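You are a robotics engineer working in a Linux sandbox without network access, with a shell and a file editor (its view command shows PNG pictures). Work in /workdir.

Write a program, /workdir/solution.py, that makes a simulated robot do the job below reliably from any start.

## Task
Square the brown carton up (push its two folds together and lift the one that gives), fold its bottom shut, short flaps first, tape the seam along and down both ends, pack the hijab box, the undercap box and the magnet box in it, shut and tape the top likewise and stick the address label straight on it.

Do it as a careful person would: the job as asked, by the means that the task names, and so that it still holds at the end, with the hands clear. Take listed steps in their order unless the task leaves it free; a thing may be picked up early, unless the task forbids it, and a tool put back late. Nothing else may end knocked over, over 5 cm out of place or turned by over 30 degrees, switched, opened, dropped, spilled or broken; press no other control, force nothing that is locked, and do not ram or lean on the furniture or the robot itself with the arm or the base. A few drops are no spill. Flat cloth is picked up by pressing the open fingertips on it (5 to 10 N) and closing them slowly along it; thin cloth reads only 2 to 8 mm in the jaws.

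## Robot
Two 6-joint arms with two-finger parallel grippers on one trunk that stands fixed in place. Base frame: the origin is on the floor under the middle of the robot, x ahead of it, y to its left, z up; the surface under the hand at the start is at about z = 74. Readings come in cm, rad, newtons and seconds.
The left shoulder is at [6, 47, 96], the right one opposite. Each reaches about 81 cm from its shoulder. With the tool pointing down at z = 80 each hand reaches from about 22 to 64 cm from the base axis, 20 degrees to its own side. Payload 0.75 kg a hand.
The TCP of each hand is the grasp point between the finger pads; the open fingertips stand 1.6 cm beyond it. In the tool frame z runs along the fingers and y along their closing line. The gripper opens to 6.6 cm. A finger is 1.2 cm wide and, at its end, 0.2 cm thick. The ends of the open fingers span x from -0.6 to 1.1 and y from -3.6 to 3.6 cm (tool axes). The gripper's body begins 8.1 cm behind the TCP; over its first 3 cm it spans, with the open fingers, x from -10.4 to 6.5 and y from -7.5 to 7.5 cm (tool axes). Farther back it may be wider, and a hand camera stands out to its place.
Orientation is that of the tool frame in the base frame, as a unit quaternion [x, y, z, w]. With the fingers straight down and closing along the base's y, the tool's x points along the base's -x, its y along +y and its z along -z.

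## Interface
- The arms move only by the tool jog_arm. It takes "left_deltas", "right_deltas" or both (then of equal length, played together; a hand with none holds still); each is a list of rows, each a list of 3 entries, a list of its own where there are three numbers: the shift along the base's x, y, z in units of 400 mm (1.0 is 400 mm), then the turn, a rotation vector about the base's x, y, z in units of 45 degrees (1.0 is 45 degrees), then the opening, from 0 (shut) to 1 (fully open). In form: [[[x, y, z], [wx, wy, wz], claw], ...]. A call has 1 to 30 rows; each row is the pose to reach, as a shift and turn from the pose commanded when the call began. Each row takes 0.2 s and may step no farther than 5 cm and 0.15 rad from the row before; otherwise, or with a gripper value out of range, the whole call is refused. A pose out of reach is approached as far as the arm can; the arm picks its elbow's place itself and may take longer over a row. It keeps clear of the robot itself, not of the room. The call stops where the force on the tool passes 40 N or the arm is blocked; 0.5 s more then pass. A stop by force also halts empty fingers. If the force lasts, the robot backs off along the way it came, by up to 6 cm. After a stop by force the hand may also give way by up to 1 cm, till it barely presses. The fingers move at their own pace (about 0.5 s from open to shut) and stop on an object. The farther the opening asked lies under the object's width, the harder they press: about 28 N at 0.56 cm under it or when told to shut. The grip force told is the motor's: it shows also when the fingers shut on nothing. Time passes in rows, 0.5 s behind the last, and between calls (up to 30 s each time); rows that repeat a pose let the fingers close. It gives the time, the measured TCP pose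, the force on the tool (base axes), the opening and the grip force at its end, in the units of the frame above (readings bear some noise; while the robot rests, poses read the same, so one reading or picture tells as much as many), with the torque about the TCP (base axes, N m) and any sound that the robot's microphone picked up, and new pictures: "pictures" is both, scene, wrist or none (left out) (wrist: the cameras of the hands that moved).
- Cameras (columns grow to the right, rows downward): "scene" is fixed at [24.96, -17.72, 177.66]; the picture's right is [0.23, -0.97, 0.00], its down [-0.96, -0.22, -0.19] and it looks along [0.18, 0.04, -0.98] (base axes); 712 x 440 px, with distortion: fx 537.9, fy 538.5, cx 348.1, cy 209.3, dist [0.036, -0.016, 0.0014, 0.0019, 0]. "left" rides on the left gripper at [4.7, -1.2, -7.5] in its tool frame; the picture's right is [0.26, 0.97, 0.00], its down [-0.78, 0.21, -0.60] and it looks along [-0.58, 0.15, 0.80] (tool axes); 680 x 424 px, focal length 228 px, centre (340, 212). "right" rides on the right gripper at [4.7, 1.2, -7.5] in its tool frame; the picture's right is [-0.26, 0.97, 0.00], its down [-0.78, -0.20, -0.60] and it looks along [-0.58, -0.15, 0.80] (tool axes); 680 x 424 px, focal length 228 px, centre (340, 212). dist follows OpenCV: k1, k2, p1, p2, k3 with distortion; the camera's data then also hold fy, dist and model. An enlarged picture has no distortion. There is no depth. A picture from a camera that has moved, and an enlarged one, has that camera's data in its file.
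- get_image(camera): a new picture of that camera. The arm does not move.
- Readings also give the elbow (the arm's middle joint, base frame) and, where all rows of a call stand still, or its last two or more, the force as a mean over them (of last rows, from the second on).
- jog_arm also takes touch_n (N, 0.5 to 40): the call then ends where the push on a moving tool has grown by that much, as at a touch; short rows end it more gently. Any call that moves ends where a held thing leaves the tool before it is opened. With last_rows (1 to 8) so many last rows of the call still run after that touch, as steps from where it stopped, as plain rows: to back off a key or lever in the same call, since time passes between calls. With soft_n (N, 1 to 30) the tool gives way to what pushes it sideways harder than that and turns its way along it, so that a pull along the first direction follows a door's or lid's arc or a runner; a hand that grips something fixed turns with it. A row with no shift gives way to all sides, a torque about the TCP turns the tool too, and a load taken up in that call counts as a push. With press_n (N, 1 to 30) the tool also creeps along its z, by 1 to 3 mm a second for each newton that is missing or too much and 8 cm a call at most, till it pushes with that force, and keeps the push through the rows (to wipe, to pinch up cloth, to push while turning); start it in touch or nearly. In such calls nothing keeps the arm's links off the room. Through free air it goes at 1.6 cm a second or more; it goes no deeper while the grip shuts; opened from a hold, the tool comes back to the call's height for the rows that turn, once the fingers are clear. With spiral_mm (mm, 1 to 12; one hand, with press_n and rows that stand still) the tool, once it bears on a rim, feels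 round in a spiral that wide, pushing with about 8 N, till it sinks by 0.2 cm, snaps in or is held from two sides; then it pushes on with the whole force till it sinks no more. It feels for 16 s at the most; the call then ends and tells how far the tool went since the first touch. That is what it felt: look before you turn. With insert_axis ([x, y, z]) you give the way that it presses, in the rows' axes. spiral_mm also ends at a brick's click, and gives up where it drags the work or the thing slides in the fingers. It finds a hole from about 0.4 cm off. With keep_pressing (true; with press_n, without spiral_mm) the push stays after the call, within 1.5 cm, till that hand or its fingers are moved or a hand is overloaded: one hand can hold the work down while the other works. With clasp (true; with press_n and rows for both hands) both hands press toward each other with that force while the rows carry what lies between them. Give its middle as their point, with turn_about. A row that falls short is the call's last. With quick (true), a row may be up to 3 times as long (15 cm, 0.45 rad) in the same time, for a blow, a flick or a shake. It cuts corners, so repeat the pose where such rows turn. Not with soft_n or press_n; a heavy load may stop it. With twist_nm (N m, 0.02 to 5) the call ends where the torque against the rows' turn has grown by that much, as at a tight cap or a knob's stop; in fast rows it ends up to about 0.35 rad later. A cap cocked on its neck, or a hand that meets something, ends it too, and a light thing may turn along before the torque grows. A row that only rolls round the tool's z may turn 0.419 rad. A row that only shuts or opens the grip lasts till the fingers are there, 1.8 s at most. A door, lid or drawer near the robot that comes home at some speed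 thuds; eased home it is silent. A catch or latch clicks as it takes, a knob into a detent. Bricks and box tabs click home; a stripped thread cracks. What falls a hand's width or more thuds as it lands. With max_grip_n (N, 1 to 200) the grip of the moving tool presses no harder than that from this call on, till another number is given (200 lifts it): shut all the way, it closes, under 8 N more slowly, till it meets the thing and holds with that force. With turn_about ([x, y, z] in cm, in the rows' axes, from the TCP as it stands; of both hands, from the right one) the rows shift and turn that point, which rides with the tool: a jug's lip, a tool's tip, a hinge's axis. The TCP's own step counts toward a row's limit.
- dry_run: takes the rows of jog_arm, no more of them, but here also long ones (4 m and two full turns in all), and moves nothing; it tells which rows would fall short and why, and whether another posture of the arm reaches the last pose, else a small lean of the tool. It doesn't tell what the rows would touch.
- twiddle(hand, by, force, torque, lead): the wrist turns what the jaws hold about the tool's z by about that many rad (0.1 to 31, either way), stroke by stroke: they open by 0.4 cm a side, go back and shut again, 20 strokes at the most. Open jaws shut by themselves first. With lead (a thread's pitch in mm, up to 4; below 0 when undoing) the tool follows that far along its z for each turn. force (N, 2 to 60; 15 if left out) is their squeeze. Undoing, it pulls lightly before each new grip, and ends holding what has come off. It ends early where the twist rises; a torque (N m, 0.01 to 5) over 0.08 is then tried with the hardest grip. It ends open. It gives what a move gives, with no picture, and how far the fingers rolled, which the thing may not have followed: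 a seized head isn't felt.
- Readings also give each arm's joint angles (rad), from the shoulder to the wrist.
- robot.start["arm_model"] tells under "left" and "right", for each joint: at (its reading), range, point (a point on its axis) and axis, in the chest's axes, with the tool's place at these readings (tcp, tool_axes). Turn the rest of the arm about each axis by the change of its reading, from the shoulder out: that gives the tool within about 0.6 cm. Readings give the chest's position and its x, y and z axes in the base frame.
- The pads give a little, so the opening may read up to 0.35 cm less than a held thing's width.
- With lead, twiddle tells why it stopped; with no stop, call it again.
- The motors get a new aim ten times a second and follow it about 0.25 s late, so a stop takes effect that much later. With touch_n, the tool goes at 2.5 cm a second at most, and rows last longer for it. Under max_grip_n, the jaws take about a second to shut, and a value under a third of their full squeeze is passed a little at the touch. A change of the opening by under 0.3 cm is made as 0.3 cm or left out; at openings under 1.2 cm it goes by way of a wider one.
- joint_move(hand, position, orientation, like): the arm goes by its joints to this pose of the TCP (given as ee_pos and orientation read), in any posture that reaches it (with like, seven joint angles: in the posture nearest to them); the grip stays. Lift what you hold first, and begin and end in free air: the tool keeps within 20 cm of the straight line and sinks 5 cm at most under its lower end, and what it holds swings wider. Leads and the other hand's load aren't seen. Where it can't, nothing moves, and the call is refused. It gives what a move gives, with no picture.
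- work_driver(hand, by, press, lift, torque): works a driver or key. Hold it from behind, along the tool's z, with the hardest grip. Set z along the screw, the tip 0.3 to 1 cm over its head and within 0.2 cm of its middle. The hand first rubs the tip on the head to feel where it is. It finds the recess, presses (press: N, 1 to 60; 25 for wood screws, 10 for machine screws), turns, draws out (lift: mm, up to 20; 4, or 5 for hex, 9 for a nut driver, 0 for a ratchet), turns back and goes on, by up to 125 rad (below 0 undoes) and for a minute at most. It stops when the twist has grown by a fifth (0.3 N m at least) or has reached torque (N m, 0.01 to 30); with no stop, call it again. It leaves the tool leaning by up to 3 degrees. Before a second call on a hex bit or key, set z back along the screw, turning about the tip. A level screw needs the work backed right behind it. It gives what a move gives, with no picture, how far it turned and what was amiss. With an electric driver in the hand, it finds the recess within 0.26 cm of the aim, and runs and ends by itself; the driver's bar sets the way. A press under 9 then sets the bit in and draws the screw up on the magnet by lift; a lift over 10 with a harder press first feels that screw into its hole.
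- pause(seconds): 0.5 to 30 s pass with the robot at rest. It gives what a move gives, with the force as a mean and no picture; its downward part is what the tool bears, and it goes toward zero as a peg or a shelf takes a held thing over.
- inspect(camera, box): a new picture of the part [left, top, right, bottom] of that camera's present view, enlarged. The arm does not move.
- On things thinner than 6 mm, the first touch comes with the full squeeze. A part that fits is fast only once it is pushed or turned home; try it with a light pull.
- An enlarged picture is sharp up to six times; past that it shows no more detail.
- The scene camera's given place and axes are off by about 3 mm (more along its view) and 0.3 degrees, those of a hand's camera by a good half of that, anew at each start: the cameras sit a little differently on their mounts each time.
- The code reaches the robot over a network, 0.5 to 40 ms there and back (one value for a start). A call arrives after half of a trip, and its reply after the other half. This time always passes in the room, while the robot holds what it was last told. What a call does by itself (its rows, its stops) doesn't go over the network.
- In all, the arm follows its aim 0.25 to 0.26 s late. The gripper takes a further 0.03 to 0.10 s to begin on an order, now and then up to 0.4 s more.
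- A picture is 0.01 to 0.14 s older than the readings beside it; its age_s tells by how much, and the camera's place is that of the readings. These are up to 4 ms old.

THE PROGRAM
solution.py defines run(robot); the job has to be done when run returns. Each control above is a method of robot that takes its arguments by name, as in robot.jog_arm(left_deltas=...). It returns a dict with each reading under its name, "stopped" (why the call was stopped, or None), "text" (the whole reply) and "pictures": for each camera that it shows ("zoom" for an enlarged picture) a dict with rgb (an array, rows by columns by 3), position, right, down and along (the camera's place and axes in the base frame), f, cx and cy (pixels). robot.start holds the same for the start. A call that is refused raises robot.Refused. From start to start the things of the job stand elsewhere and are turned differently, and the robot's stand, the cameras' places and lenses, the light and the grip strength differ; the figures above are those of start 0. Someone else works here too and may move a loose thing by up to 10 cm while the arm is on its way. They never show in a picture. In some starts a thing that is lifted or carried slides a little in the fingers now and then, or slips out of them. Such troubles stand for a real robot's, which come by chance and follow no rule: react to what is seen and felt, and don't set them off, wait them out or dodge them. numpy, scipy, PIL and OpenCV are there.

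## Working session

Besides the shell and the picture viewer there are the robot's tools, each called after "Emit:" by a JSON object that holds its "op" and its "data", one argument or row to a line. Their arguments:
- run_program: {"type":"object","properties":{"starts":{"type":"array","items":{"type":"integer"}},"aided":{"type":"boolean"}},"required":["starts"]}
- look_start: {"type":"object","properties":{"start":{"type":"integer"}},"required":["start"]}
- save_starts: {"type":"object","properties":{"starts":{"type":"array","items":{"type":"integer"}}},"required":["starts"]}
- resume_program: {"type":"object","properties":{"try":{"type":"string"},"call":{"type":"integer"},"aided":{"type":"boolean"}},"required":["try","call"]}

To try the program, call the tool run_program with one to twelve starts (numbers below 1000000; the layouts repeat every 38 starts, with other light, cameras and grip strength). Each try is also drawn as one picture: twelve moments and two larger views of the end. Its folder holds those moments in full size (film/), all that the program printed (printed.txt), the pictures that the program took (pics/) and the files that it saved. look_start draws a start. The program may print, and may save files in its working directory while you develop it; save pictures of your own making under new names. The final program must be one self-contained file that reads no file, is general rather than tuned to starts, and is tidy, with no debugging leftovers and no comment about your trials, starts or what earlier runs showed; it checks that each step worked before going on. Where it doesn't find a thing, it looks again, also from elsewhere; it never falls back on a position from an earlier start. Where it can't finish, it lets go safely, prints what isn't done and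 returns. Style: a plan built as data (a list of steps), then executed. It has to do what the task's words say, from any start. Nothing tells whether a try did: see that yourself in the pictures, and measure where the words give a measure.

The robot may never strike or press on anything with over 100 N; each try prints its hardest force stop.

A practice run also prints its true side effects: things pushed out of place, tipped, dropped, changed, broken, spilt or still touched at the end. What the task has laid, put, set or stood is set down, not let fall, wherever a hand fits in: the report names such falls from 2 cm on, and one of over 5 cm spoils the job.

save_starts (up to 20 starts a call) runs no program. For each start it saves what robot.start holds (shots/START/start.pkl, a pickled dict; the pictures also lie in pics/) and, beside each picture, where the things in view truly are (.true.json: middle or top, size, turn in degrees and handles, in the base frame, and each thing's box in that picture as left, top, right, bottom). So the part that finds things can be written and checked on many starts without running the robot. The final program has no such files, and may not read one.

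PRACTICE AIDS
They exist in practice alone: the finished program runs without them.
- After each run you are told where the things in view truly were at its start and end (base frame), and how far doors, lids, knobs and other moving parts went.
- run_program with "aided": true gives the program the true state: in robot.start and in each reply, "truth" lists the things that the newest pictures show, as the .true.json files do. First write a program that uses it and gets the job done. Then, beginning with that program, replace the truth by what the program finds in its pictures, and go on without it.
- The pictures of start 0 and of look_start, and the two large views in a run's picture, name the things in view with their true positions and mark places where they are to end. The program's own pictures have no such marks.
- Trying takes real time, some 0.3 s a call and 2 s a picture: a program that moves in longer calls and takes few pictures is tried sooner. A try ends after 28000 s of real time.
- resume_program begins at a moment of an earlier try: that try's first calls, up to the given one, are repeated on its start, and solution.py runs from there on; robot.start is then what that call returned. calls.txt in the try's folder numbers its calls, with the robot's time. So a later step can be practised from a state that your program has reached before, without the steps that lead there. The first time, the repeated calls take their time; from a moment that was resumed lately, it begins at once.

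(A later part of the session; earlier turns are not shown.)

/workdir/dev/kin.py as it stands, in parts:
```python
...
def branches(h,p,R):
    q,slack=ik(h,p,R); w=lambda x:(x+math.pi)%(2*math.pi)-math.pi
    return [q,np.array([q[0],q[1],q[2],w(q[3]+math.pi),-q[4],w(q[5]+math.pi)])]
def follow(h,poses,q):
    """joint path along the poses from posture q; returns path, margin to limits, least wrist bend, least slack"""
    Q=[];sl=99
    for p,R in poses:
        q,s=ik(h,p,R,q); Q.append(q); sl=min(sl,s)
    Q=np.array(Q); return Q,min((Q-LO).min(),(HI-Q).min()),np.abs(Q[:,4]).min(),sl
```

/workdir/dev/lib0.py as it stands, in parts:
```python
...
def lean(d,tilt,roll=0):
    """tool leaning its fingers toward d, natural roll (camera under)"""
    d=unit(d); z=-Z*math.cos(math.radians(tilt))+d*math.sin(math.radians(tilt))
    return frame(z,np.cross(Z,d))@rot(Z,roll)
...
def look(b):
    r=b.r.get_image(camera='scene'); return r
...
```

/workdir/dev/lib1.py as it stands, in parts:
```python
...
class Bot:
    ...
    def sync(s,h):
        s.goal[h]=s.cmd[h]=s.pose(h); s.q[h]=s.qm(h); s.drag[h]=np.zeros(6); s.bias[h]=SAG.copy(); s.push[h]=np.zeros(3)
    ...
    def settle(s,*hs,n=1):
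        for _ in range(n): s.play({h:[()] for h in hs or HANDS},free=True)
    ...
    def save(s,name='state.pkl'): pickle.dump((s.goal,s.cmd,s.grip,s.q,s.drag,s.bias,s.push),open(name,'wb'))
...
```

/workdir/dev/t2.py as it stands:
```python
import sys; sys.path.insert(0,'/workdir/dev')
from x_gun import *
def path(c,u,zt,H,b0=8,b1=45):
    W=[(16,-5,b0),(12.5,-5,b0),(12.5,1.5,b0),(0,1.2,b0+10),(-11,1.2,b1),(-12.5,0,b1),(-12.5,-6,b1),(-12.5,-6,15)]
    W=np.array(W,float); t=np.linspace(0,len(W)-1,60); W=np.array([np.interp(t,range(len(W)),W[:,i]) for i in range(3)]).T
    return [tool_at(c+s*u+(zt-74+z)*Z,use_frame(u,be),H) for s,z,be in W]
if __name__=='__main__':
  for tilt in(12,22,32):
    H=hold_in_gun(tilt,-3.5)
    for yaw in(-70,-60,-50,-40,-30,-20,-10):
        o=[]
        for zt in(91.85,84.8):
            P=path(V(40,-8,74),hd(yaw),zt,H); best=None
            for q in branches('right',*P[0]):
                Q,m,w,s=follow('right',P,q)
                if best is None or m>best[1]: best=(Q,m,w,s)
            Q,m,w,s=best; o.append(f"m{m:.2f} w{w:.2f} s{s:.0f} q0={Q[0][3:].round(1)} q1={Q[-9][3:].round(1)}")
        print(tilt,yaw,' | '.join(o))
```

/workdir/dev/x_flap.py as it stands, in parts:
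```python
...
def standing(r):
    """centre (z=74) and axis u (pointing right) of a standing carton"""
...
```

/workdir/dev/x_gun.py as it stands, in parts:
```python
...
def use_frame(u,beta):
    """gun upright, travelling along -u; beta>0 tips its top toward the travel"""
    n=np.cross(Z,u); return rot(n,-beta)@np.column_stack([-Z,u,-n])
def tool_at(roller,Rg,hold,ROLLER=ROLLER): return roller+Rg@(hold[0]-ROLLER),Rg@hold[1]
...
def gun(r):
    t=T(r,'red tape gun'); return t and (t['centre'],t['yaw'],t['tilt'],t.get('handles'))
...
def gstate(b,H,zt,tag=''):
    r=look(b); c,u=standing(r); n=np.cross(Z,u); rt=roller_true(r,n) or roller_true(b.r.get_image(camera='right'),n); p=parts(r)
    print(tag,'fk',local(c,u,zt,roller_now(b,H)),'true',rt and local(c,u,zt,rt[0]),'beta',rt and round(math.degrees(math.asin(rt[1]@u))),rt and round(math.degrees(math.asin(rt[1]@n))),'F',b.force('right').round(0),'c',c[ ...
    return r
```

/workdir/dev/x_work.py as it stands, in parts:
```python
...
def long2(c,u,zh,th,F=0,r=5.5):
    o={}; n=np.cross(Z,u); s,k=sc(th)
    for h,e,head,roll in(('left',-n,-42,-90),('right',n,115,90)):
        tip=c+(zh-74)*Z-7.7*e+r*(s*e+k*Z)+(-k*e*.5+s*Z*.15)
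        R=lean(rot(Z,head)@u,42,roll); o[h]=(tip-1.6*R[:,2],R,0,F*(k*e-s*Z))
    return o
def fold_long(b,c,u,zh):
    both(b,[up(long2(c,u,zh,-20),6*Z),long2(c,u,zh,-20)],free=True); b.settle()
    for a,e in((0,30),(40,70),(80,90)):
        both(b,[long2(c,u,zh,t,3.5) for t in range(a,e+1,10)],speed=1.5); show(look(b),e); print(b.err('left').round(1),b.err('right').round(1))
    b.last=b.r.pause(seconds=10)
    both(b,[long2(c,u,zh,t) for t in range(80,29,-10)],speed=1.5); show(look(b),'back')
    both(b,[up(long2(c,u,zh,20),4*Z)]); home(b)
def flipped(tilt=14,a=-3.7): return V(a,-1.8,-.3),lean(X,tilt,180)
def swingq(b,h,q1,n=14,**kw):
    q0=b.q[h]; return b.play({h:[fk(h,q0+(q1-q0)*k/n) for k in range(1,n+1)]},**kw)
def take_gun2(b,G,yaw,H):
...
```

```bash
cd /workdir; cat dev/x_open.py dev/x_flap.py dev/x_gun.py dev/x_work.py; cat solution.py
```

```text
from lib1 import *
def rep(b,tag):
      r=look(b); t=T(r,'brown carton')
      print(tag,f"a={wall_angle(r)} t{t and t['tilt']} c={t and t['centre']} F{b.force('right').round(0)} e={b.err('right').round(1)}"); return r
def square(b,tops=(135,)):
  r=drag(b,V(41,-13,74),-90)
  for rh in[.88,.8,.96,.88]:
    c,yaw=cart(r); u=hd(yaw); n=np.cross(Z,u); A=c-11*u-1*n; C=c+26*u-1*n
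    RL=lean(u,36,-90); RR=lean(-u,20,90); a=A-1*u-low(RL,0); cc=C+1.2*u-low(RR,.6)
    b.play({'left':[(a+7*Z,RL,0),(a+1.5*Z,RL,0)],'right':[(cc+7*Z,RR,.6),(cc+1.5*Z,RR,.6)]},free=True)
    b.settle()
    b.play({h:[(b.goal[h][0]-2.1*Z,None,None)] for h in HANDS},speed=.6)
    pL=b.pose('left')[0]; pR=b.pose('right')[0]
    b.play({'left':[(pL-.3*Z,)],'right':[(pR+rh*Z,)]},speed=.7)
    for k in range(3): b.by('right',-.65*u); b.exact('right')
    b.by('right',-1.8*u,speed=.7)
    rep(b,'push'); C0=b.pose('right')[0]; B=C0-15*u-.52*Z
    arc=lambda th,pre: B+(15-pre)*(u*math.cos(math.radians(th))+Z*math.sin(math.radians(th)))
    b.go('right',arc(14,1.8),speed=.6)
    b.go('right',arc(14,0)-4*u,speed=.6); r=rep(b,'ramp')
    if wall_angle(r)>5: break
    b.play({'left':[(pL+.5*Z,),(pL-1*u+8*Z,)],'right':[(pR+1*Z,),(pR+1*u+8*Z,)]},speed=1.5); r=look(b)
  b.play({'right':[(arc(th,pre)-.5*u,) for th,pre in((25,2.8),(40,2.2),(60,1.4),(75,1.3),(86,1.3))]},speed=1.2)
  b.play({'left':[(b.goal['left'][0]-2*u+1*Z,),(b.goal['left'][0]-14*u+14*Z,)]})
  b.play({'right':[(arc(t,1.3),) for t in range(95,134,4)]+[(arc(134,1.2),)]},speed=1.5); rep(b,134)
  b.last=b.r.pause(seconds=30); rep(b,'held')
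  b.play({'right':[(arc(t,0),) for t in range(130,89,-10)]+[(arc(85,-1.5),),(arc(80,-6),)]},speed=1.5)
  rep(b,'free'); b.last=b.r.pause(seconds=20)
  home(b); return rep(b,'free')
def home(b):
    b.play({'left':[(V(28,25,104),lean(-Y,30),.6)],'right':[(V(28,-42,104),lean(Y,10),.6)]})
def parts(r):
    o={}
    for t in r.get('truth') or []:
        if t['name'].startswith('brown'): o[t['name'][13:] or 'front wall']=t
    return o
def show(r,tag=''):
    p=parts(r); print(tag,' '.join(f"{''.join(w[0] for w in k.split())}={t['now']:.0f}" for k,t in sorted(p.items()) if 'now' in t),[(k[0],t['centre']) for k,t in p.items() if k.endswith('wall')][:2],[(t['yaw'],t['tilt']) for k,t in p.items() if k=='front wall'])
def clasp(m,u,ph,pre,t0=25,off=0):
    """both hands' poses round the middle m"""
    o={}
    for h,d in(('left',u),('right',-u)):
        R=rot(-u,ph)@lean(d,90-t0*math.cos(math.radians(ph))); o[h]=(m-(11.35-pre)*d-1.6*R[:,2],R,1)
    return o
def both(b,ws,**kw): return b.play({h:[w[h] for w in ws] for h in HANDS},**kw)
def standup(b,r,to):
    c,yaw=cart(r); u=hd(yaw); m=c+7.85*Z
    both(b,[clasp(m+14*Z,u,0,-6),clasp(m,u,0,-2)],free=True); b.settle()
    both(b,[clasp(m,u,0,1.8)],speed=1); b.report()
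    hi=V(*to[:2],74+16.3)
    both(b,[clasp(m+8*Z,u,0,1.8),clasp(hi,-Y,0,1.8)],speed=2); show(look(b),'lift')
    both(b,[clasp(hi,-Y,ph,1.8) for ph in range(10,91,10)]); show(look(b),'turned'); b.report()
    lo=V(*to[:2],74+12.5)
    both(b,[clasp(lo,-Y,90,1.8)],speed=1); b.report()
    both(b,[clasp(lo,-Y,90,-3)],speed=1.5); show(look(b),'let go')
    both(b,[clasp(lo+14*Z,-Y,0,-8)])
from x_open import *
def sc(d): return math.sin(math.radians(d)),math.cos(math.radians(d))
def standing(r):
    """centre (z=74) and axis u (pointing right) of a standing carton"""
    p=parts(r); cs=[]; u=None
    for k,t in p.items():
        if k.endswith('flap') and 'axis' in t:
            a=V(*t['axis']); a[2]=0; a=unit(a)
            u=a if k.split()[0] in('front','back') else np.cross(a,Z)
            u=u*np.sign(-u[1]); break
    if 'inside' in p: c=V(*p['inside']['top'])
    else:
        for a,b_ in(('left','right'),('front','back')):
            l=[[V(*t['pivot']) for k,t in p.items() if k.startswith(s) and k.endswith('flap')] for s in(a,b_)]
            if l[0] and l[1]: c=(l[0][0]+l[1][0])/2
    c[2]=74; return c,u
def short(c,u,zh,th,r=5.3,clear=.3):
    o={}
    for h,d in(('left',u),('right',-u)):
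        s,k=sc(th); tip=c+(zh-74)*Z-11.1*d+r*(s*d+k*Z)+clear*(-k*d+s*Z)
        R=lean(d,np.interp(th,[0,85,135,160],[50,42,18,12])); o[h]=(tip-1.6*R[:,2],R,0)
    return o
def up(w,d): return {h:(w[h][0]+d,)+tuple(w[h][1:]) for h in w}
def long_(c,u,zh,th,r=5.5,clear=.5):
    o={}; n=np.cross(Z,u)
    for h,d,e,roll in(('left',u,n,-90),('right',-u,-n,90)):
        s,k=sc(th); tip=c+(zh-74)*Z-7.7*e+r*(s*e+k*Z)+(-k*e*clear+s*Z*.1)
        R=lean(d+.3*e*np.interp(th,[0,90],[1,.3]),42,roll); o[h]=(tip-1.6*R[:,2],R,0)
    return o
def crease_pose(c,u,zh,inw,upw,g=1,tilt=20,off=3):
    o={}; n=np.cross(Z,u); R=lean(n,tilt)
    for h,d in(('left',u),('right',-u)):
        o[h]=(c+(zh-74+upw)*Z+(inw-11.1)*d+off*n-1.6*R[:,2],R,g)
    return o
def crease(b,c,u,zh,angle=150):
    P=lambda *a,**k: crease_pose(c,u,zh,*a,**k)
    both(b,[P(-7,11),P(-7,6)],free=True); b.settle()
    both(b,[P(-3.4,5.5),P(-1,4.5),P(1,2.7),P(1.6,.5),P(1.4,-3.4)],speed=1.5); show(look(b),'down'); b.report()
    w={h:.55+(zh-b.tip(h)[2])*math.tan(math.radians(180-angle)) for h in HANDS}; print(w)
    both(b,[{h:P(w[h]/2-.2,-3.4,(6.6+(w[h]-6.6)*k)/6.6)[h] for h in HANDS} for k in(.3,.6,1)],hold=4); show(look(b),'pinch'); b.report()
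    b.last=b.r.pause(seconds=12); show(look(b),'held')
    both(b,[P(1.2,-3.4,1)],hold=2); both(b,[P(1.2,2,1),P(-6,11,1)],speed=2); show(look(b),'free')
def fold_long(b,c,u,zh):
    both(b,[up(long_(c,u,zh,-20),6*Z),long_(c,u,zh,-20)],free=True); b.settle()
    for a,e in((-10,30),(40,70),(80,100)):
        both(b,[long_(c,u,zh,t) for t in range(a,e+1,10)],speed=1.5); show(look(b),e); print(b.err('left').round(1),b.err('right').round(1))
    b.last=b.r.pause(seconds=15); show(look(b),'held')
    both(b,[long_(c,u,zh,t) for t in range(80,29,-10)],speed=1.5); show(look(b),'back')
from x_flap import *
ROLLER=V(14.2,-5.0,0); 
def gframe(yaw): return np.column_stack([hd(yaw),hd(yaw+90),Z])
def hold_in_gun(tilt,a=-5): return V(a,-1.8,-.3),lean(X,tilt)
def use_frame(u,beta):
    """gun upright, travelling along -u; beta>0 tips its top toward the travel"""
    n=np.cross(Z,u); return rot(n,-beta)@np.column_stack([-Z,u,-n])
def tool_at(roller,Rg,hold,ROLLER=ROLLER): return roller+Rg@(hold[0]-ROLLER),Rg@hold[1]
def swing(b,h,p,R,n=12,**kw):
    q0=b.q[h]; q1=ik(h,p,R)[0]
    return b.play({h:[fk(h,q0+(q1-q0)*k/n) for k in range(1,n+1)]},**kw)
def gun(r):
    t=T(r,'red tape gun'); return t and (t['centre'],t['yaw'],t['tilt'],t.get('handles'))
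def take_gun(b,G,yaw,H):
    Rg=gframe(yaw); p=G+Rg@H[0]; R=Rg@H[1]
    b.play({'right':[(p+14*Z,R,1),(p+5*Z,R,1)]},free=True); b.settle('right')
    b.go('right',p,R,speed=1.5); b.settle('right'); b.report(['right'])
    b.go('right',g=0,hold=4,max_grip_n=200); b.report(['right']); print(b.last['right_gripper_force'])
    b.go('right',p+4*Z,speed=1); b.report(['right']); print(gun(b.r.get_image(camera='right')))
    b.go('right',p+24*Z-6*X,speed=2)
def hold_flaps(b,c,u,zt,s=-6,F=10):
    R=lean(u,45); p=c+s*u+(zt-74)*Z-1.6*R[:,2]
    b.play({'left':[(p+11*Z-6*u,R,1),(p+7*Z,R,1)]},free=True); b.settle('left')
    b.go('left',p,f=-F*Z,speed=1); b.report(['left'])
def roller_now(b,H):
    p,R=b.pose('right'); Rg=R@H[1].T; return p+Rg@(ROLLER-H[0])
def carry(b,H,ws,**kw):
    """ws: roller place, gun frame, push"""
    o=[]
    for q,Rg,f in ws:
        p,R=tool_at(q,Rg,H); o.append((p,R,None,f))
    return b.play({'right':o},**kw)

def roller_true(r,n):
    t=T(r,'red tape gun')
    if not t: return None
    c=V(*t['centre']); d=unit(c-V(*t['handles'][0])); w=unit(-n+d*(d@n)); a=rot(w,-10.9)@d; l=np.cross(w,a)
    return c+14.2*a-5*l,a
def local(c,u,zt,p): n=np.cross(Z,u); return V((p-c)@u,(p-c)@n,p[2]-zt).round(1)
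def gstate(b,H,zt,tag=''):
    r=look(b); c,u=standing(r); n=np.cross(Z,u); rt=roller_true(r,n) or roller_true(b.r.get_image(camera='right'),n); p=parts(r)
    print(tag,'fk',local(c,u,zt,roller_now(b,H)),'true',rt and local(c,u,zt,rt[0]),'beta',rt and round(math.degrees(math.asin(rt[1]@u))),rt and round(math.degrees(math.asin(rt[1]@n))),'F',b.force('right').round(0),'c',c[:2],round(math.degrees(math.atan2(u[1],u[0]))),[round(t['now']) for k,t in p.items() if k.split()[0] in('front','back') and k.endswith('flap')],extra(b.last))
    return r
from x_gun import *
O=0*Z
def cl(m,u,ph,gap=0,F=0,t0=8):
    o={}
    for h,d in(('left',u),('right',-u)):
        R=rot(-u,ph)@lean(d,90-t0*math.cos(math.radians(ph))); o[h]=(m-(11.35+gap)*d-1.6*R[:,2],R,1,F*d)
    return o
def standup(b,c,u,to,u2):
    m=c+8.3*Z
    both(b,[cl(m+14*Z,u,0,6),cl(m,u,0,2)],free=True); b.settle()
    both(b,[cl(m,u,0),cl(m,u,0,F=6)],speed=1); b.report()
    hi=to+17*Z
    both(b,[cl(m+8*Z,u,0,F=6),cl(hi,u2,0,F=6)],speed=2); show(look(b),'lift')
    both(b,[cl(hi,u2,ph,F=6) for ph in range(10,91,10)]); show(look(b),'turned')
    lo=to+12.5*Z
    both(b,[cl(lo,u2,90,F=6)],speed=1); b.report()
    both(b,[cl(lo,u2,90),cl(lo,u2,90,3)],speed=1); show(look(b),'let go')
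    both(b,[cl(lo+15*Z,u2,0,9,t0=40)])
def crease(b,c,u,zh,angle=147):
    n=np.cross(Z,u)
    def P(inw,upw,F=0,Fz=0,g=1):
        o=crease_pose(c,u,zh,inw,upw,g); return {h:o[h]+(F*d-Fz*Z,) for h,d in(('left',u),('right',-u))}
    both(b,[P(-7,10),P(-7,6)],free=True); b.settle()
    both(b,[P(-4.5,5.7),P(-3.4,5.5,2),P(-1,4.5,2,2),P(1,2.7,1,3),P(1.6,.5,0,3),P(1.4,-2.8,0,3)],speed=1.5); show(look(b),'down'); b.report()
    w={h:.55+(zh-b.tip(h)[2]+.4)*math.tan(math.radians(180-angle)) for h in HANDS}
    both(b,[{h:P(w[h]/2-.2,-2.8,0,2,(6.6+(w[h]-6.6)*k)/6.6)[h] for h in HANDS} for k in(.3,.6,1)],hold=4); show(look(b),'pinch'); b.report()
    b.last=b.r.pause(seconds=10)
    both(b,[P(1.2,-2.8)],hold=2); both(b,[P(1.2,2),P(-5,11)],speed=2); show(look(b),'free')
def long2(c,u,zh,th,F=0,r=5.5):
    o={}; n=np.cross(Z,u); s,k=sc(th)
    for h,e,head,roll in(('left',-n,-42,-90),('right',n,115,90)):
        tip=c+(zh-74)*Z-7.7*e+r*(s*e+k*Z)+(-k*e*.5+s*Z*.15)
        R=lean(rot(Z,head)@u,42,roll); o[h]=(tip-1.6*R[:,2],R,0,F*(k*e-s*Z))
    return o
def fold_long(b,c,u,zh):
    both(b,[up(long2(c,u,zh,-20),6*Z),long2(c,u,zh,-20)],free=True); b.settle()
    for a,e in((0,30),(40,70),(80,90)):
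        both(b,[long2(c,u,zh,t,3.5) for t in range(a,e+1,10)],speed=1.5); show(look(b),e); print(b.err('left').round(1),b.err('right').round(1))
    b.last=b.r.pause(seconds=10)
    both(b,[long2(c,u,zh,t) for t in range(80,29,-10)],speed=1.5); show(look(b),'back')
    both(b,[up(long2(c,u,zh,20),4*Z)]); home(b)
def flipped(tilt=14,a=-3.7): return V(a,-1.8,-.3),lean(X,tilt,180)
def swingq(b,h,q1,n=14,**kw):
    q0=b.q[h]; return b.play({h:[fk(h,q0+(q1-q0)*k/n) for k in range(1,n+1)]},**kw)
def take_gun2(b,G,yaw,H):
    Rg=gframe(yaw); p=G+Rg@H[0]; R=Rg@H[1]
    q=ik('right',p+14*Z,R)[0]; print(q,ik('right',p,R,q)); swingq(b,'right',q)
    b.play({'right':[(p-6*R[:,2],R,.8)]},free=True); b.settle('right')
    b.go('right',p,R,speed=1.5); b.settle('right')
    b.go('right',g=0,hold=4,max_grip_n=200); b.report(['right'])
    b.go('right',p+4*Z,f=4*Z,speed=1); b.report(['right']); print(gun(look(b)))
    b.go('right',p+26*Z-8*X,speed=2)
import sys; sys.path.insert(0,'/workdir/dev')
from x_work import *
def run(robot):
    robot.start.update(robot.pause(seconds=.5))
    b=Bot(robot); r=look(b); c,yaw=cart(r)
    standup(b,c,hd(yaw),V(41,-7,74),hd(-62)); c,u=standing(look(b)); print(c,u)
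    crease(b,c,u,91.3); c,u=standing(look(b))
    fold_long(b,c,u,91.65)
    H=flipped(); take_gun2(b,V(59.9,-46.1,76.9),10,H); c,u=standing(look(b)); print(c,u)
    p,R=tool_at(c+20*u+15*Z,use_frame(u,8),H); q=min(branches('right',p,R),key=lambda q:abs(q[3])); print(b.q['right'],q)
    swingq(b,'right',q,turn=.08); b.settle('right',n=2); gstate(b,H,91.85); b.save()
```

```bash
cd /workdir; cat runs/044_start22/calls.txt | head -90; cat runs/044_start22/printed.txt; ls runs/044_start22; cat dev/t3.py; cat dev/layouts.py; cat dev/mont.py
```

```text
1 2.8 s jog_arm
2 2.8 s get_image
3 6.3 s jog_arm
4 7.7 s jog_arm
5 9.6 s jog_arm
6 10.6 s jog_arm
7 13.9 s jog_arm
8 13.9 s get_image
9 16.7 s jog_arm
10 17.4 s jog_arm
11 18.7 s jog_arm
12 19.9 s jog_arm
13 20.6 s jog_arm
14 21.3 s jog_arm
15 22.1 s jog_arm
16 23.2 s jog_arm
17 23.2 s get_image
18 24.7 s jog_arm
19 26.1 s jog_arm
20 26.1 s get_image
21 29.6 s jog_arm
22 31.4 s jog_arm
23 34.3 s jog_arm
24 34.3 s get_image
25 64.8 s pause
26 64.9 s get_image
27 68.6 s jog_arm
28 68.6 s get_image
29 89.2 s pause
30 92.5 s jog_arm
31 92.5 s get_image
32 93.5 s pause
33 93.6 s get_image
34 97.1 s jog_arm
35 97.9 s jog_arm
36 99.4 s jog_arm
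37 101.7 s jog_arm
38 101.8 s get_image
39 105.9 s jog_arm
40 105.9 s get_image
41 107.5 s jog_arm
42 109.2 s jog_arm
43 109.2 s get_image
44 112.8 s jog_arm
45 112.8 s get_image
46 116.4 s jog_arm
47 117.1 s jog_arm
48 120.0 s jog_arm
49 120.1 s get_image
50 122.2 s jog_arm
51 122.2 s get_image
52 132.7 s pause
53 133.8 s jog_arm
54 136.2 s jog_arm
55 136.2 s get_image
56 136.2 s get_image
57 138.4 s jog_arm
58 139.1 s jog_arm
59 140.1 s jog_arm
60 140.2 s get_image
61 141.5 s jog_arm
62 141.5 s get_image
63 143.3 s jog_arm
64 143.3 s get_image
65 153.8 s pause
66 155.5 s jog_arm
67 155.5 s get_image
68 156.2 s jog_arm
69 160.6 s jog_arm
70 166.1 s jog_arm
71 170.1 s jog_arm
72 171.2 s jog_arm
73 172.0 s jog_arm
74 173.3 s jog_arm
75 174.1 s jog_arm
76 175.6 s jog_arm
77 177.1 s jog_arm
78 177.1 s get_image
79 180.1 s jog_arm
80 180.1 s get_image
81 186.3 s jog_arm
82 190.2 s jog_arm
83 190.9 s jog_arm
84 191.7 s jog_arm
85 191.7 s get_image
t=99 l p=[41.2  0.  82.5] e=[0.2 0.5 0. ] eR=[-0. -0.  0.] F=[-9. 14.  6.] op=6.59 
t=99 r p=[ 41.8 -24.9  82.5] e=[ 0.  -0.4  0. ] eR=[-0.  0. -0.] F=[-8. -8.  7.] op=6.59 
lift bbf=0 btf=0 bw=91 ftf=0 lbf=-0 ltf=-0 lw=89 rbf=0 rtf=0 rw=89 [('f', [40.8, -7.8, 82.8]), ('r', [46.1, -17.8, 90.4])] [(-62.0, 0)]
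turned bbf=0 btf=0 bw=79 ftf=0 lbf=-0 ltf=-0 lw=101 rbf=0 rtf=0 rw=101 [('f', [34.6, -11.2, 92.2]), ('r', [45.1, -17.7, 91.8])] [(-70.0, 90)]
t=108 l p=[35.2  3.8 86.6] e=[-0.2  0.6 -0.1] eR=[-1. -2.  0.] F=[-6. 12.  6.] op=6.59 
t=108 r p=[ 46.4 -18.   86.3] e=[ 0.6 -0.4  0.2] eR=[ 1. -0. -2.] F=[-11.  -8.   7.] op=6.59 
let go bbf=0 btf=0 bw=85 fbf=0 lbf=-0 ltf=0 lw=95 rbf=0 rtf=0 rw=95 [('f', [34.3, -11.0, 86.6]), ('l', [36.7, 3.0, 86.6])] [(-67.0, 90)]
[41.4 -8.  74. ] [ 0.47 -0.88 -0.  ]
down bbf=-2 btf=-0 bw=88 fbf=-2 lbf=111 ltf=0 lw=92 rbf=131 rtf=0 rw=92 [('f', [34.1, -10.6, 86.6]), ('l', [36.7, 3.0, 86.6])] [(-67.0, 90)]
t=120 l p=[38.9  1.3 91.2] e=[ 0.1  0.4 -1.2] eR=[ 1. -1.  0.] F=[ 1. -2.  7.] op=6.59 
t=120 r p=[ 48.1 -15.7  90.8] e=[-0.   0.3 -0.8] eR=[-1.  0.  1.] F=[3. 2. 9.] op=6.59 
   STOP stopped in row 4 (right hand): the held thing left the tool; the commanded pose is now the measured one
pinch bbf=-1 btf=-0 bw=87 fbf=-2 lbf=147 ltf=0 lw=93 rbf=150 rtf=0 rw=93 [('f', [34.4, -11.2, 86.6]), ('l', [37.4, 2.4, 86.6])] [(-69.0, 90)]
t=122 l p=[38.8  1.9 90.6] e=[0. 0. 0.] eR=[0. 0. 0.] F=[ 4. -9.  2.] op=2.0 
t=122 r p=[ 48.  -15.8  90.5] e=[0. 0. 0.] eR=[0. 0. 0.] F=[-6. -4. -2.] op=2.06 
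free bbf=-1 btf=1 bw=88 fbf=-1 lbf=86 ltf=0 lw=92 rbf=91 rtf=0 rw=92 [('f', [34.4, -11.4, 86.6]), ('l', [37.2, 2.2, 86.6])] [(-68.0, 90)]
   WARN left [0.74 0.95 0.2  0.37 1.63 0.76] -0.6
   REACH left hand out of reach, approached as far as the arm can: row 8 (row 8: the arm is stretched; short by 1.4 cm and 0.087 rad)
   WARN left [0.75 0.95 0.2  0.36 1.62 0.78] -0.2
   REACH left hand out of reach, approached as far as the arm can: row 2 (row 2: the arm is stretched; short by 0.8 cm and 0.035 rad)
30 bbf=-1 btf=1 bw=88 fbf=-1 lbf=86 ltf=0 lw=92 rbf=91 rtf=0 rw=92 [('f', [34.4, -11.4, 86.6]), ('b', [48.4, -5.0, 86.6])] [(-68.0, 90)]
[0. 0. 0.] [0. 0. 0.]
   WARN left [0.75 1.01 0.2  0.49 1.56 0.67] -0.0
   REACH left hand out of reach, approached as far as the arm can: row 4 (row 4: the arm is stretched; short by 1.2 cm and 0.052 rad)
70 bbf=-1 btf=1 bw=88 fbf=2 lbf=86 ltf=0 lw=92 rbf=91 rtf=0 rw=92 [('f', [34.3, -11.2, 86.6]), ('b', [48.4, -5.0, 86.6])] [(-68.0, 90)]
[0. 0. 0.] [0. 0. 0.]
90 bbf=-52 btf=-20 bw=93 fbf=90 lbf=90 ltf=0 lw=87 rbf=90 rtf=-0 rw=87 [('f', [28.8, -11.9, 86.6]), ('b', [43.5, -7.4, 86.3])] [(-71.0, 91)]
[-1.  -0.7 -1.2] [0.1 0.3 0.9]
   WARN left [0.76 1.13 0.2  0.65 1.47 0.5 ] -0.1
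   REACH left hand out of reach, approached as far as the arm can: row 5 (row 5: the arm is stretched; short by 1.9 cm and 0.017 rad)
back bbf=-41 btf=-9 bw=91 fbf=61 lbf=88 ltf=0 lw=89 rbf=90 rtf=-0 rw=89 [('f', [28.2, -11.6, 86.6]), ('b', [43.0, -7.6, 86.6])] [(-74.0, 90)]
   WARN left [0.74 1.08 0.2  0.66 1.52 0.5 ] -1.4
   REACH left hand out of reach, approached as far as the arm can: row 1 (row 1: the arm is stretched; short by 4.2 cm and 0.017 rad)
[-0.05  0.43  1.51  0.07  0.96  2.88] (array([-0.05,  0.67,  1.62,  0.09,  0.61,  2.85]), 14.729751388737967)
t=176 r p=[ 56.6 -48.8  76.8] e=[ 0.   0.2 -0.2] eR=[ 0. -0.  0.] F=[-13.  -0.   6.] op=2.18 
t=177 r p=[ 56.5 -48.5  79.8] e=[ 0.1 -0.   0.8] eR=[ 0. -1.  0.] F=[  2.   0. -14.] op=2.18 
([60.1, -46.0, 79.9], 12.0, 1, [[51.3, -49.6, 80.0]])
[36.2 -9.5 74. ] [ 0.32 -0.95  0.  ]
[-0.06  0.07  1.62  0.06  1.22  2.89] [ 0.59 -0.33  2.4   0.89 -0.38 -0.92]
   REACH right hand out of reach, approached as far as the arm can: row 17 (row 17: the arm can't take that pose from this posture; short by 0.4 cm and 0.07 rad)
 fk [9.9 2.8 2.7] true [9.8 1.3 2.4] beta -34 -11 F [ 6.  6. -3.] c [36.2 -9.5] -71 [-30, 53] 
calls.txt
film
film.png
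pics
printed.txt
solution.py
state.pkl
import sys; sys.path.insert(0,'/workdir/dev')
from t2 import *
for tilt in(10,20,40):
    H=(V(-3.5,-1.8,-.3),lean(X,tilt,180))
    for yaw in(-60,-50,-40,-30,-20,-10):
        o=[]
        for zt in(91.85,84.8):
            P=path(V(40,-8,74),hd(yaw),zt,H); best=None
            for q in branches('right',*P[0]):
                Q,m,w,s=follow('right',P,q)
                if best is None or m>best[1]: best=(Q,m,w,s)
            Q,m,w,s=best; o.append(f"m{m:.2f} w{w:.2f} s{s:.0f} q0={Q[0][3:].round(1)} q1={Q[-9][3:].round(1)}")
        print(tilt,yaw,' | '.join(o))
import json,glob,pickle,numpy as np,cv2,math
def things(s):
    o={}
    for f in sorted(glob.glob(f'/workdir/shots/{s}/pics/*.true.json')):
        for t in json.load(open(f))['things']:
            o[(t['name'],tuple(t.get('centre',t.get('top'))))]=t
    return list(o.values())
def get(s,n):
    for t in things(s):
        if t['name']==n: return t
if __name__=='__main__':
    k=2.1; W,H=int(125*k),int(75*k)
    im=np.full((H*7,W*6,3),255,np.uint8)
    names=set()
    for s in range(38):
        ox,oy=(s%6)*W,(s//6)*H
        P=lambda x,y:(int(ox+(55-y)*k),int(oy+(88-x)*k))
        cv2.rectangle(im,(ox,oy),(ox+W,oy+H),(0,0,0),1); cv2.putText(im,str(s),(ox+3,oy+12),0,.45,(0,0,0))
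        cv2.line(im,P(26,55),P(26,-70),(200,200,200)); cv2.line(im,P(20,0),P(80,0),(220,220,220))
        for t in things(s):
            names.add(t['name'])
            if 'size' not in t or 'centre' not in t: continue
            c=np.array(t['centre'][:2]); a=math.radians(t.get('yaw',0)); u=np.array([math.cos(a),math.sin(a)]); n=np.array([-u[1],u[0]]); sx,sy=t['size'][:2]
            col={'hijab box':(180,120,255),'undercap box':(0,160,0),'magnet box':(255,0,0),'address label':(0,0,0),'tape gun':(0,0,255)}.get(t['name'],(150,150,150))
            if t['name']=='brown carton': c=c+7.5*u; sx,sy=37,25.3; col=(0,110,180)
            cv2.polylines(im,[np.array([P(*(c+u*sx/2*i+n*sy/2*j)) for i,j in((1,1),(1,-1),(-1,-1),(-1,1))])],True,col,1,cv2.LINE_AA)
    cv2.imwrite('/workdir/v/a.png',im); print(names)
#!/usr/bin/env python3
"""mont.py RUN [cols] [scale] [pattern|a:b ...] -> v/a.png"""
import sys,glob,os
from PIL import Image, ImageDraw
run=sys.argv[1]
ds=sorted(glob.glob('/workdir/runs/*'))
d=ds[-1] if run=='last' else [x for x in ds if os.path.basename(x).startswith(run)][0]
cols=int(sys.argv[2]) if len(sys.argv)>2 else 3
sc=float(sys.argv[3]) if len(sys.argv)>3 else 1
fs=[f for f in sorted(glob.glob(d+'/pics/*.png')) if not os.path.basename(f).startswith('000')]
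if len(sys.argv)>4:
    o=[]
    for a in sys.argv[4:]:
        if ':' in a: o+=fs[slice(*[int(x) if x else None for x in a.split(':')])]
        elif a.lstrip('-').isdigit(): o.append(fs[int(a)])
        else: o+=sorted(glob.glob(d+'/'+a))
    fs=o
w,h=int(712*sc),int(443*sc)
W=Image.new('RGB',(w*cols,h*((len(fs)+cols-1)//cols)))
for i,f in enumerate(fs):
    im=Image.open(f).convert('RGB'); k=min(w/im.width,h/im.height); im=im.resize((int(im.width*k),int(im.height*k)),Image.LANCZOS)
    ImageDraw.Draw(im).text((3,3),os.path.basename(f),fill=(255,255,0)); W.paste(im,((i%cols)*w,(i//cols)*h))
W.save('/workdir/v/a.png'); print(d,len(fs))
```

View /workdir/start0/pics/000_scene.png

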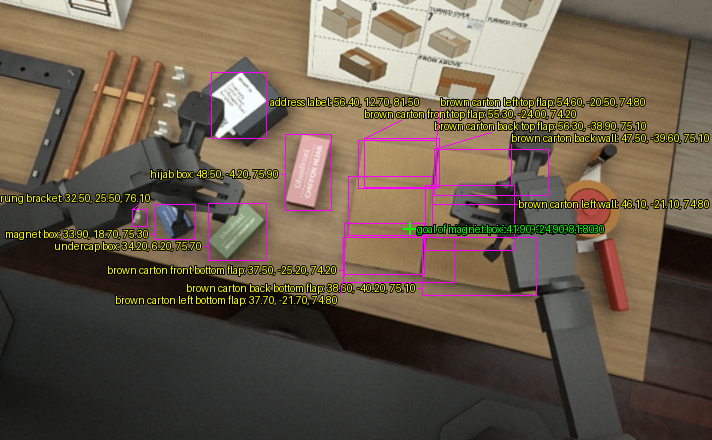

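```bash
cd /workdir; cat dev/t2.py; cat > dev/t4.py <<'E'
import sys; sys.path.insert(0,'/workdir/dev')
from x_work import *
def long3(c,u,zh,th,hl,hr,tl,r=5.5):
    o={}; n=np.cross(Z,u); s,k=sc(th)
    for h,e,head,roll in(('left',-n,hl,-90),('right',n,hr,90)):
        tip=c+(zh-74)*Z-7.7*e+r*(s*e+k*Z)+(-k*e*.5+s*Z*.15)
        R=lean(rot(Z,head)@u,tl,roll); o[h]=(tip-1.6*R[:,2],R,0)
    return o
for c in(V(41.4,-8,74),V(40,-5,74)):
 for yaw in(-68,-60):
  for hl in(-10,-20,-30):
   for tl in (42,50):
    u=hd(yaw); W=[up(long3(c,u,91.65,-20,hl,115,tl),5*Z)]+[long3(c,u,91.65,t,hl,115,tl) for t in range(-20,91,10)]
    o=''
    for h in HANDS:
        P=[w[h][:2] for w in W]; Q,m,w,s=follow(h,P,ik(h,*P[0])[0]); o+=f' {h} m{m:.2f} w{w:.2f} s{s:.1f}'
    print(c[:2],yaw,hl,tl,o)
E
python dev/t4.py
```

```text
import sys; sys.path.insert(0,'/workdir/dev')
from x_gun import *
def path(c,u,zt,H,b0=8,b1=45):
    W=[(16,-5,b0),(12.5,-5,b0),(12.5,1.5,b0),(0,1.2,b0+10),(-11,1.2,b1),(-12.5,0,b1),(-12.5,-6,b1),(-12.5,-6,15)]
    W=np.array(W,float); t=np.linspace(0,len(W)-1,60); W=np.array([np.interp(t,range(len(W)),W[:,i]) for i in range(3)]).T
    return [tool_at(c+s*u+(zt-74+z)*Z,use_frame(u,be),H) for s,z,be in W]
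if __name__=='__main__':
  for tilt in(12,22,32):
    H=hold_in_gun(tilt,-3.5)
    for yaw in(-70,-60,-50,-40,-30,-20,-10):
        o=[]
        for zt in(91.85,84.8):
            P=path(V(40,-8,74),hd(yaw),zt,H); best=None
            for q in branches('right',*P[0]):
                Q,m,w,s=follow('right',P,q)
                if best is None or m>best[1]: best=(Q,m,w,s)
            Q,m,w,s=best; o.append(f"m{m:.2f} w{w:.2f} s{s:.0f} q0={Q[0][3:].round(1)} q1={Q[-9][3:].round(1)}")
        print(tilt,yaw,' | '.join(o))
[41.4 -8. ] -68 -10 42  left m0.37 w0.72 s0.7 right m0.95 w0.25 s22.2
[41.4 -8. ] -68 -10 50  left m0.49 w0.56 s3.0 right m0.30 w0.04 s24.9
[41.4 -8. ] -68 -20 42  left m0.16 w0.87 s-0.9 right m0.95 w0.25 s22.2
[41.4 -8. ] -68 -20 50  left m0.37 w0.75 s1.1 right m0.30 w0.04 s24.9
[41.4 -8. ] -68 -30 42  left m0.12 w1.05 s-2.8 right m0.95 w0.25 s22.2
[41.4 -8. ] -68 -30 50  left m0.16 w0.95 s-1.1 right m0.30 w0.04 s24.9
[41.4 -8. ] -60 -10 42  left m0.54 w0.61 s2.9 right m0.93 w0.28 s22.3
[41.4 -8. ] -60 -10 50  left m0.60 w0.42 s5.4 right m0.81 w0.13 s24.9
[41.4 -8. ] -60 -20 42  left m0.45 w0.74 s1.6 right m0.93 w0.28 s22.3
[41.4 -8. ] -60 -20 50  left m0.54 w0.59 s3.8 right m0.81 w0.13 s24.9
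[41.4 -8. ] -60 -30 42  left m0.16 w0.90 s-0.1 right m0.93 w0.28 s22.3
[41.4 -8. ] -60 -30 50  left m0.43 w0.78 s1.9 right m0.81 w0.13 s24.9
[40. -5.] -68 -10 42  left m0.57 w0.65 s3.5 right m0.89 w0.29 s20.8
[40. -5.] -68 -10 50  left m0.62 w0.52 s5.8 right m0.20 w0.11 s23.5
[40. -5.] -68 -20 42  left m0.47 w0.80 s1.8 right m0.89 w0.29 s20.8
[40. -5.] -68 -20 50  left m0.54 w0.71 s3.9 right m0.20 w0.11 s23.5
[40. -5.] -68 -30 42  left m0.16 w0.97 s-0.1 right m0.89 w0.29 s20.8
[40. -5.] -68 -30 50  left m0.41 w0.90 s1.6 right m0.20 w0.11 s23.5
[40. -5.] -60 -10 42  left m0.66 w0.54 s5.7 right m0.98 w0.27 s21.0
[40. -5.] -60 -10 50  left m0.71 w0.37 s8.2 right m0.87 w0.07 s23.7
[40. -5.] -60 -20 42  left m0.61 w0.67 s4.3 right m0.98 w0.27 s21.0
[40. -5.] -60 -20 50  left m0.65 w0.55 s6.6 right m0.87 w0.07 s23.7
[40. -5.] -60 -30 42  left m0.53 w0.83 s2.7 right m0.98 w0.27 s21.0
[40. -5.] -60 -30 50  left m0.57 w0.74 s4.6 right m0.87 w0.07 s23.7
```

```bash
cd /workdir; python - <<'E'
import re
s=open('dev/x_work.py').read()
s=s.replace("for h,e,head,roll in(('left',-n,-42,-90),('right',n,115,90)):","for h,e,head,roll,tl in(('left',-n,-10,-90,48),('right',n,115,90,35)):").replace("R=lean(rot(Z,head)@u,42,roll)","R=lean(rot(Z,head)@u,tl,roll)").replace("up(long2(c,u,zh,-20),6*Z)","up(long2(c,u,zh,-20),4.5*Z)")
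s+='''
def staged(b,h,q1,**kw):
    """roll first, then the arm, last the wrist bend"""
    q=b.q[h].copy(); qa=q.copy(); qa[5]=q1[5]+q1[3]; ok=swingq(b,h,qa,n=10,**kw)
    qb=q1.copy(); qb[4]=.6; qb[3]=0; qb[5]=qa[5]; qb[2]=min(qb[2],1.9); ok=ok and swingq(b,h,qb,n=8,**kw)
    return ok
'''
open('dev/x_work.py','w').write(s)
E
cat > solution.py <<'E'
import sys; sys.path.insert(0,'/workdir/dev')
from x_work import *
def run(robot):
    robot.start.update(robot.pause(seconds=.5))
    b=Bot(robot); c,u=standing(look(b))
    fold_long(b,c,u,91.65)
    H=flipped(); take_gun2(b,V(59.9,-46.1,76.9),10,H); c,u=standing(look(b)); print(c,u)
    b.r.get_image(camera='right')
    p,R=tool_at(c+20*u+15*Z,use_frame(u,8),H); q=min(branches('right',p,R),key=lambda q:abs(q[3])); print(b.q['right'],q)
    qa=b.q['right'].copy(); qa[5]=0; swingq(b,'right',qa,n=12); print(gun(look(b)))
    r=robot.joint_move(hand='right',position=p.tolist(),orientation=Rot.from_matrix(R).as_quat().tolist(),like=np.insert(q,2,0).tolist())
    b.last=r; print(r['text']); b.sync('right')
    b.go('right',p,R); b.settle('right',n=2); gstate(b,H,91.85); b.r.get_image(camera='right'); b.save()
E
```

```text
(no output)
```

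Emit:
{"op": "resume_program", "data": {
  "try": "044_start22",
  "call": 55,
  "aided": true
}}

```text
start 22: the program crashed; ended at 191 s after 31 calls; force stops 0; side effects: swap gun is still touched; picture: runs/045_start22/film.png
truly, at the start (base frame, cm): brown carton middle [38.6, -7.2, 74.2], turned -85.0 degrees; hijab box middle [48.9, 30.0, 75.9], turned -92.0 degrees; brown carton inside top [34.2, -7.5, 81.8], turned -85.0 degrees; undercap box middle [47.6, 11.6, 75.7], turned 17.0 degrees; magnet box middle [34.1, 22.8, 75.3], turned -104.0 degrees; address label middle [60.0, 24.3, 81.5], turned -60.0 degrees; rung bracket middle [38.3, 40.5, 76.1], turned -90.0 degrees; brown carton left bottom flap middle [29.9, -4.4, 74.8], turned to 0.0 degrees (shut 90.0, open 0.0); brown carton front bottom flap middle [29.8, -7.9, 74.2], turned to 0.0 degrees (shut 90.0, open 0.0); rung bracket middle [44.1, 40.5, 76.1], turned -86.0 degrees; brown carton left wall middle [38.4, -3.7, 74.8], turned to 2.0 degrees (shut 90.0, open 0.0); rung bracket middle [32.5, 40.5, 76.1], turned -94.0 degrees; rung bracket middle [49.9, 40.5, 76.1], turned -94.0 degrees; brown carton back bottom flap middle [31.0, -22.8, 75.1], turned to 0.0 degrees (shut 90.0, open 0.0); brown carton back wall middle [39.9, -22.1, 75.1], turned to 178.0 degrees (shut 90.0, open 0.0); rung middle [46.5, 45.7, 75.9], turned 0.0 degrees
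truly, at the end (base frame, cm): brown carton middle [30.4, -13.8, 86.6], turned -57.0 degrees; hijab box middle [48.9, 30.0, 75.9], turned -92.0 degrees; brown carton inside top [36.8, -9.6, 91.1], turned -57.0 degrees; undercap box middle [47.6, 11.6, 75.7], turned 17.0 degrees; magnet box middle [34.1, 22.8, 75.3], turned -104.0 degrees; address label middle [60.0, 24.3, 81.5], turned -60.0 degrees; red tape gun middle [46.9, -49.6, 100.4], turned 176.0 degrees; brown carton left wall middle [30.9, -0.5, 86.6], turned to 87.4 degrees (shut 90.0, open 0.0); brown carton left bottom flap middle [32.8, -3.8, 91.4], turned to 89.5 degrees (shut 90.0, open 0.0); brown carton right wall middle [43.1, -19.3, 86.6], turned to 87.4 degrees (shut 90.0, open 0.0); brown carton right bottom flap middle [41.1, -16.0, 91.3], turned to 90.2 degrees (shut 90.0, open 0.0); brown carton back bottom flap middle [43.5, -6.1, 95.5], turned to 2.6 degrees (shut 90.0, open 0.0); ring cap middle [63.5, -67.5, 74.7], turned 90.0 degrees; rung bracket middle [44.1, 40.5, 76.1], turned -86.0 degrees; brown carton left top flap middle [30.9, -0.5, 78.2], turned to 0.0 degrees (shut 90.0, open 0.0); brown carton front bottom flap middle [32.9, -12.2, 94.0], turned to 52.7 degrees (shut 90.0, open 0.0)
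truly, parts that move: brown carton left bottom flap turns from 90 (shut) to 0 (open) degrees: 0 at the start, 0 to 149.1 on the way, 89.5 at the end; brown carton front bottom flap turns from 90 (shut) to 0 (open) degrees: 0 at the start, -1.5 to 90.3 on the way, 52.7 at the end; brown carton left wall turns from 90 (shut) to 0 (open) degrees: 2 at the start, 2 to 101.3 on the way, 87.4 at the end; brown carton back bottom flap turns from 90 (shut) to 0 (open) degrees: 0 at the start, -1.5 to 15 on the way, 2.6 at the end; brown carton back wall turns from 90 (shut) to 0 (open) degrees: 178 at the start, 78.7 to 178 on the way, 92.6 at the end; brown carton right bottom flap turns from 90 (shut) to 0 (open) degrees: 0 at the start, 0 to 149.9 on the way, 90.2 at the end; brown carton right wall turns from 90 (shut) to 0 (open) degrees: 92.5 at the start, 87.4 to 101.3 on the way, 87.4 at the end; brown carton right top flap turns from 90 (shut) to 0 (open) degrees: 0 at the start, 0 to 0 on the way, 0 at the end
30 bbf=15 btf=3 bw=92 fbf=24 lbf=87 ltf=0 lw=88 rbf=91 rtf=0 rw=88 [('f', [34.9, -11.1, 86.6]), ('b', [48.1, -3.2, 86.6])] [(-57.0, 90)]
[-1.6 -1.   0.2] [-0.6  0.8  0. ]
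70 bbf=10 btf=-0 bw=93 fbf=78 lbf=89 ltf=0 lw=87 rbf=90 rtf=0 rw=87 [('f', [33.9, -12.1, 86.6]), ('b', [46.7, -3.7, 86.7])] [(-54.0, 90)]
[-3.3 -2.4  0.2] [-0.1  0.8  0.2]
90 bbf=6 btf=1 bw=92 fbf=90 lbf=90 ltf=0 lw=88 rbf=90 rtf=0 rw=88 [('f', [33.1, -13.0, 86.6]), ('b', [45.8, -4.2, 86.6])] [(-53.0, 90)]
[-3.1 -2.3  0.1] [-0.4  0.9 -0.6]
back bbf=3 btf=0 bw=93 fbf=55 lbf=90 ltf=0 lw=87 rbf=90 rtf=0 rw=87 [('f', [30.5, -13.8, 86.6]), ('b', [43.7, -5.9, 86.7])] [(-57.0, 90)]
[-0.05  0.43  1.51  0.07  0.96  2.88] (array([-0.05,  0.67,  1.62,  0.09,  0.61,  2.85]), 14.729751388737967)
t=178 r p=[ 56.6 -48.7  76.9] e=[-0.   0.1 -0.3] eR=[ 0. -0. -0.] F=[-13.   0.   8.] op=2.18 
t=179 r p=[ 56.5 -48.3  79.7] e=[ 0.  -0.2  0.9] eR=[-0. -1. -0.] F=[  1.   0. -14.] op=2.18 
([60.2, -45.9, 79.6], 11.0, 1, [[51.3, -49.4, 79.8]])
[36.8 -9.6 74. ] [ 0.51 -0.86  0.  ]
[-0.06  0.07  1.62  0.06  1.22  2.89] [ 0.4  -0.18  2.26 -0.35 -0.28  0.17]
([46.9, -49.6, 100.4], 176.0, 31, [[55.0, -48.5, 105.4]])
Traceback (most recent call last):
  File "solution.py", line 11, in run
    r=robot.joint_move(hand='right',position=p.tolist(),orientation=Rot.from_matrix(R).as_quat().tolist(),like=np.insert(q,2,0).tolist())
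Refused: it found no way there; nothing moved
```

View /workdir/runs/045_start22/film.png

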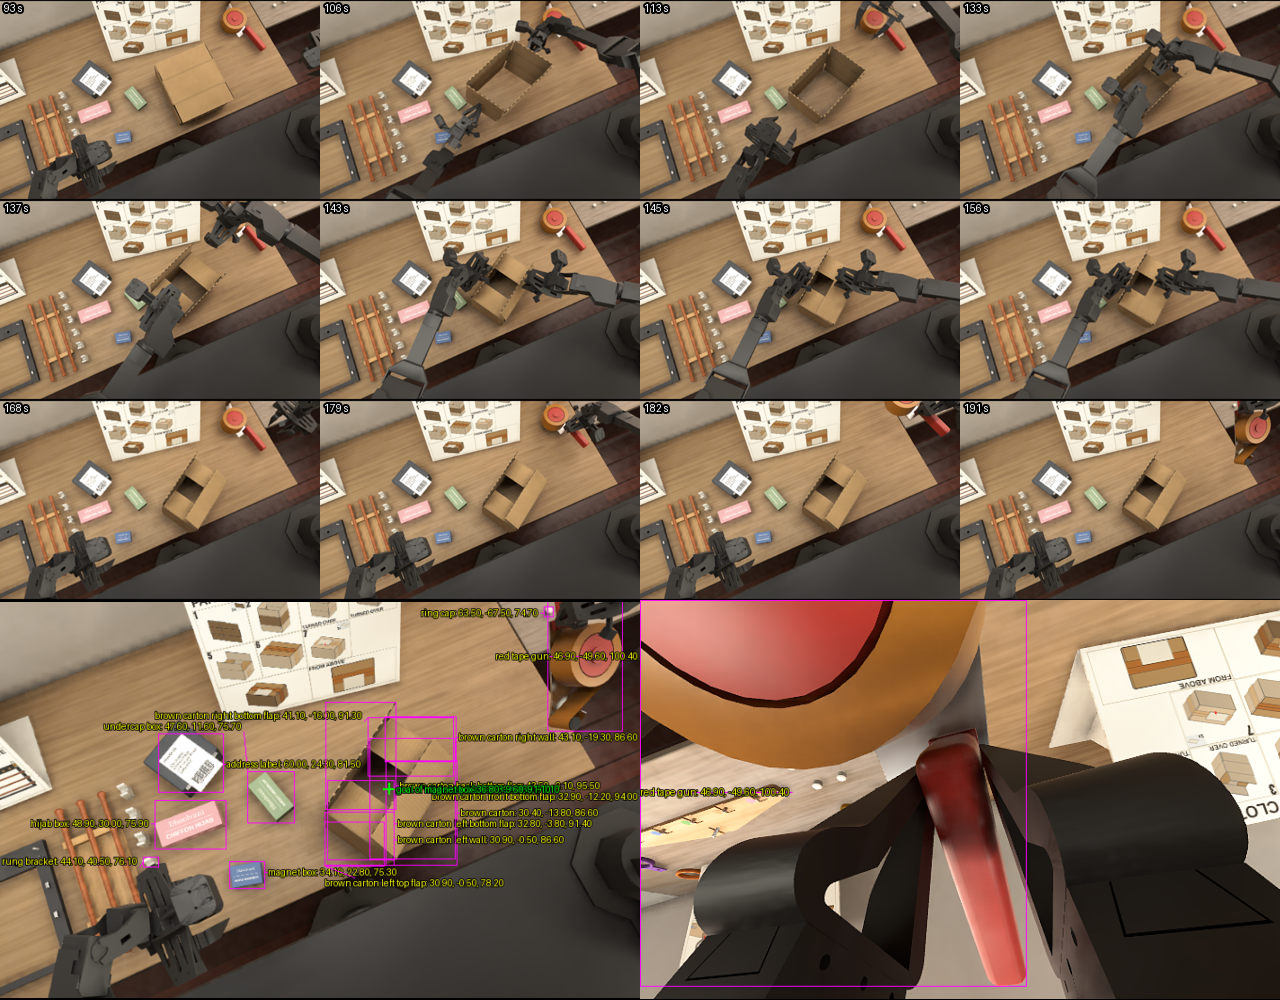

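```bash
cd /workdir; python dev/mont.py last 3 .7; tail -32 runs/045_start22/calls.txt | tr '\n' ';'
```

```text
/workdir/runs/045_start22 10
54 136.2 s jog_arm;55 136.2 s get_image;56 137.2 s pause;57 137.2 s get_image;58 140.4 s jog_arm;59 141.1 s jog_arm;60 142.7 s jog_arm;61 142.7 s get_image;62 144.0 s jog_arm;63 144.1 s get_image;64 145.1 s jog_arm;65 145.1 s get_image;66 155.7 s pause;67 157.6 s jog_arm;68 157.6 s get_image;69 158.6 s jog_arm;70 162.9 s jog_arm;71 168.5 s jog_arm;72 172.5 s jog_arm;73 173.6 s jog_arm;74 174.4 s jog_arm;75 175.7 s jog_arm;76 176.4 s jog_arm;77 177.9 s jog_arm;78 179.3 s jog_arm;79 179.3 s get_image;80 182.2 s jog_arm;81 182.2 s get_image;82 182.3 s get_image;83 188.4 s jog_arm;84 190.7 s jog_arm;85 190.7 s get_image;
```

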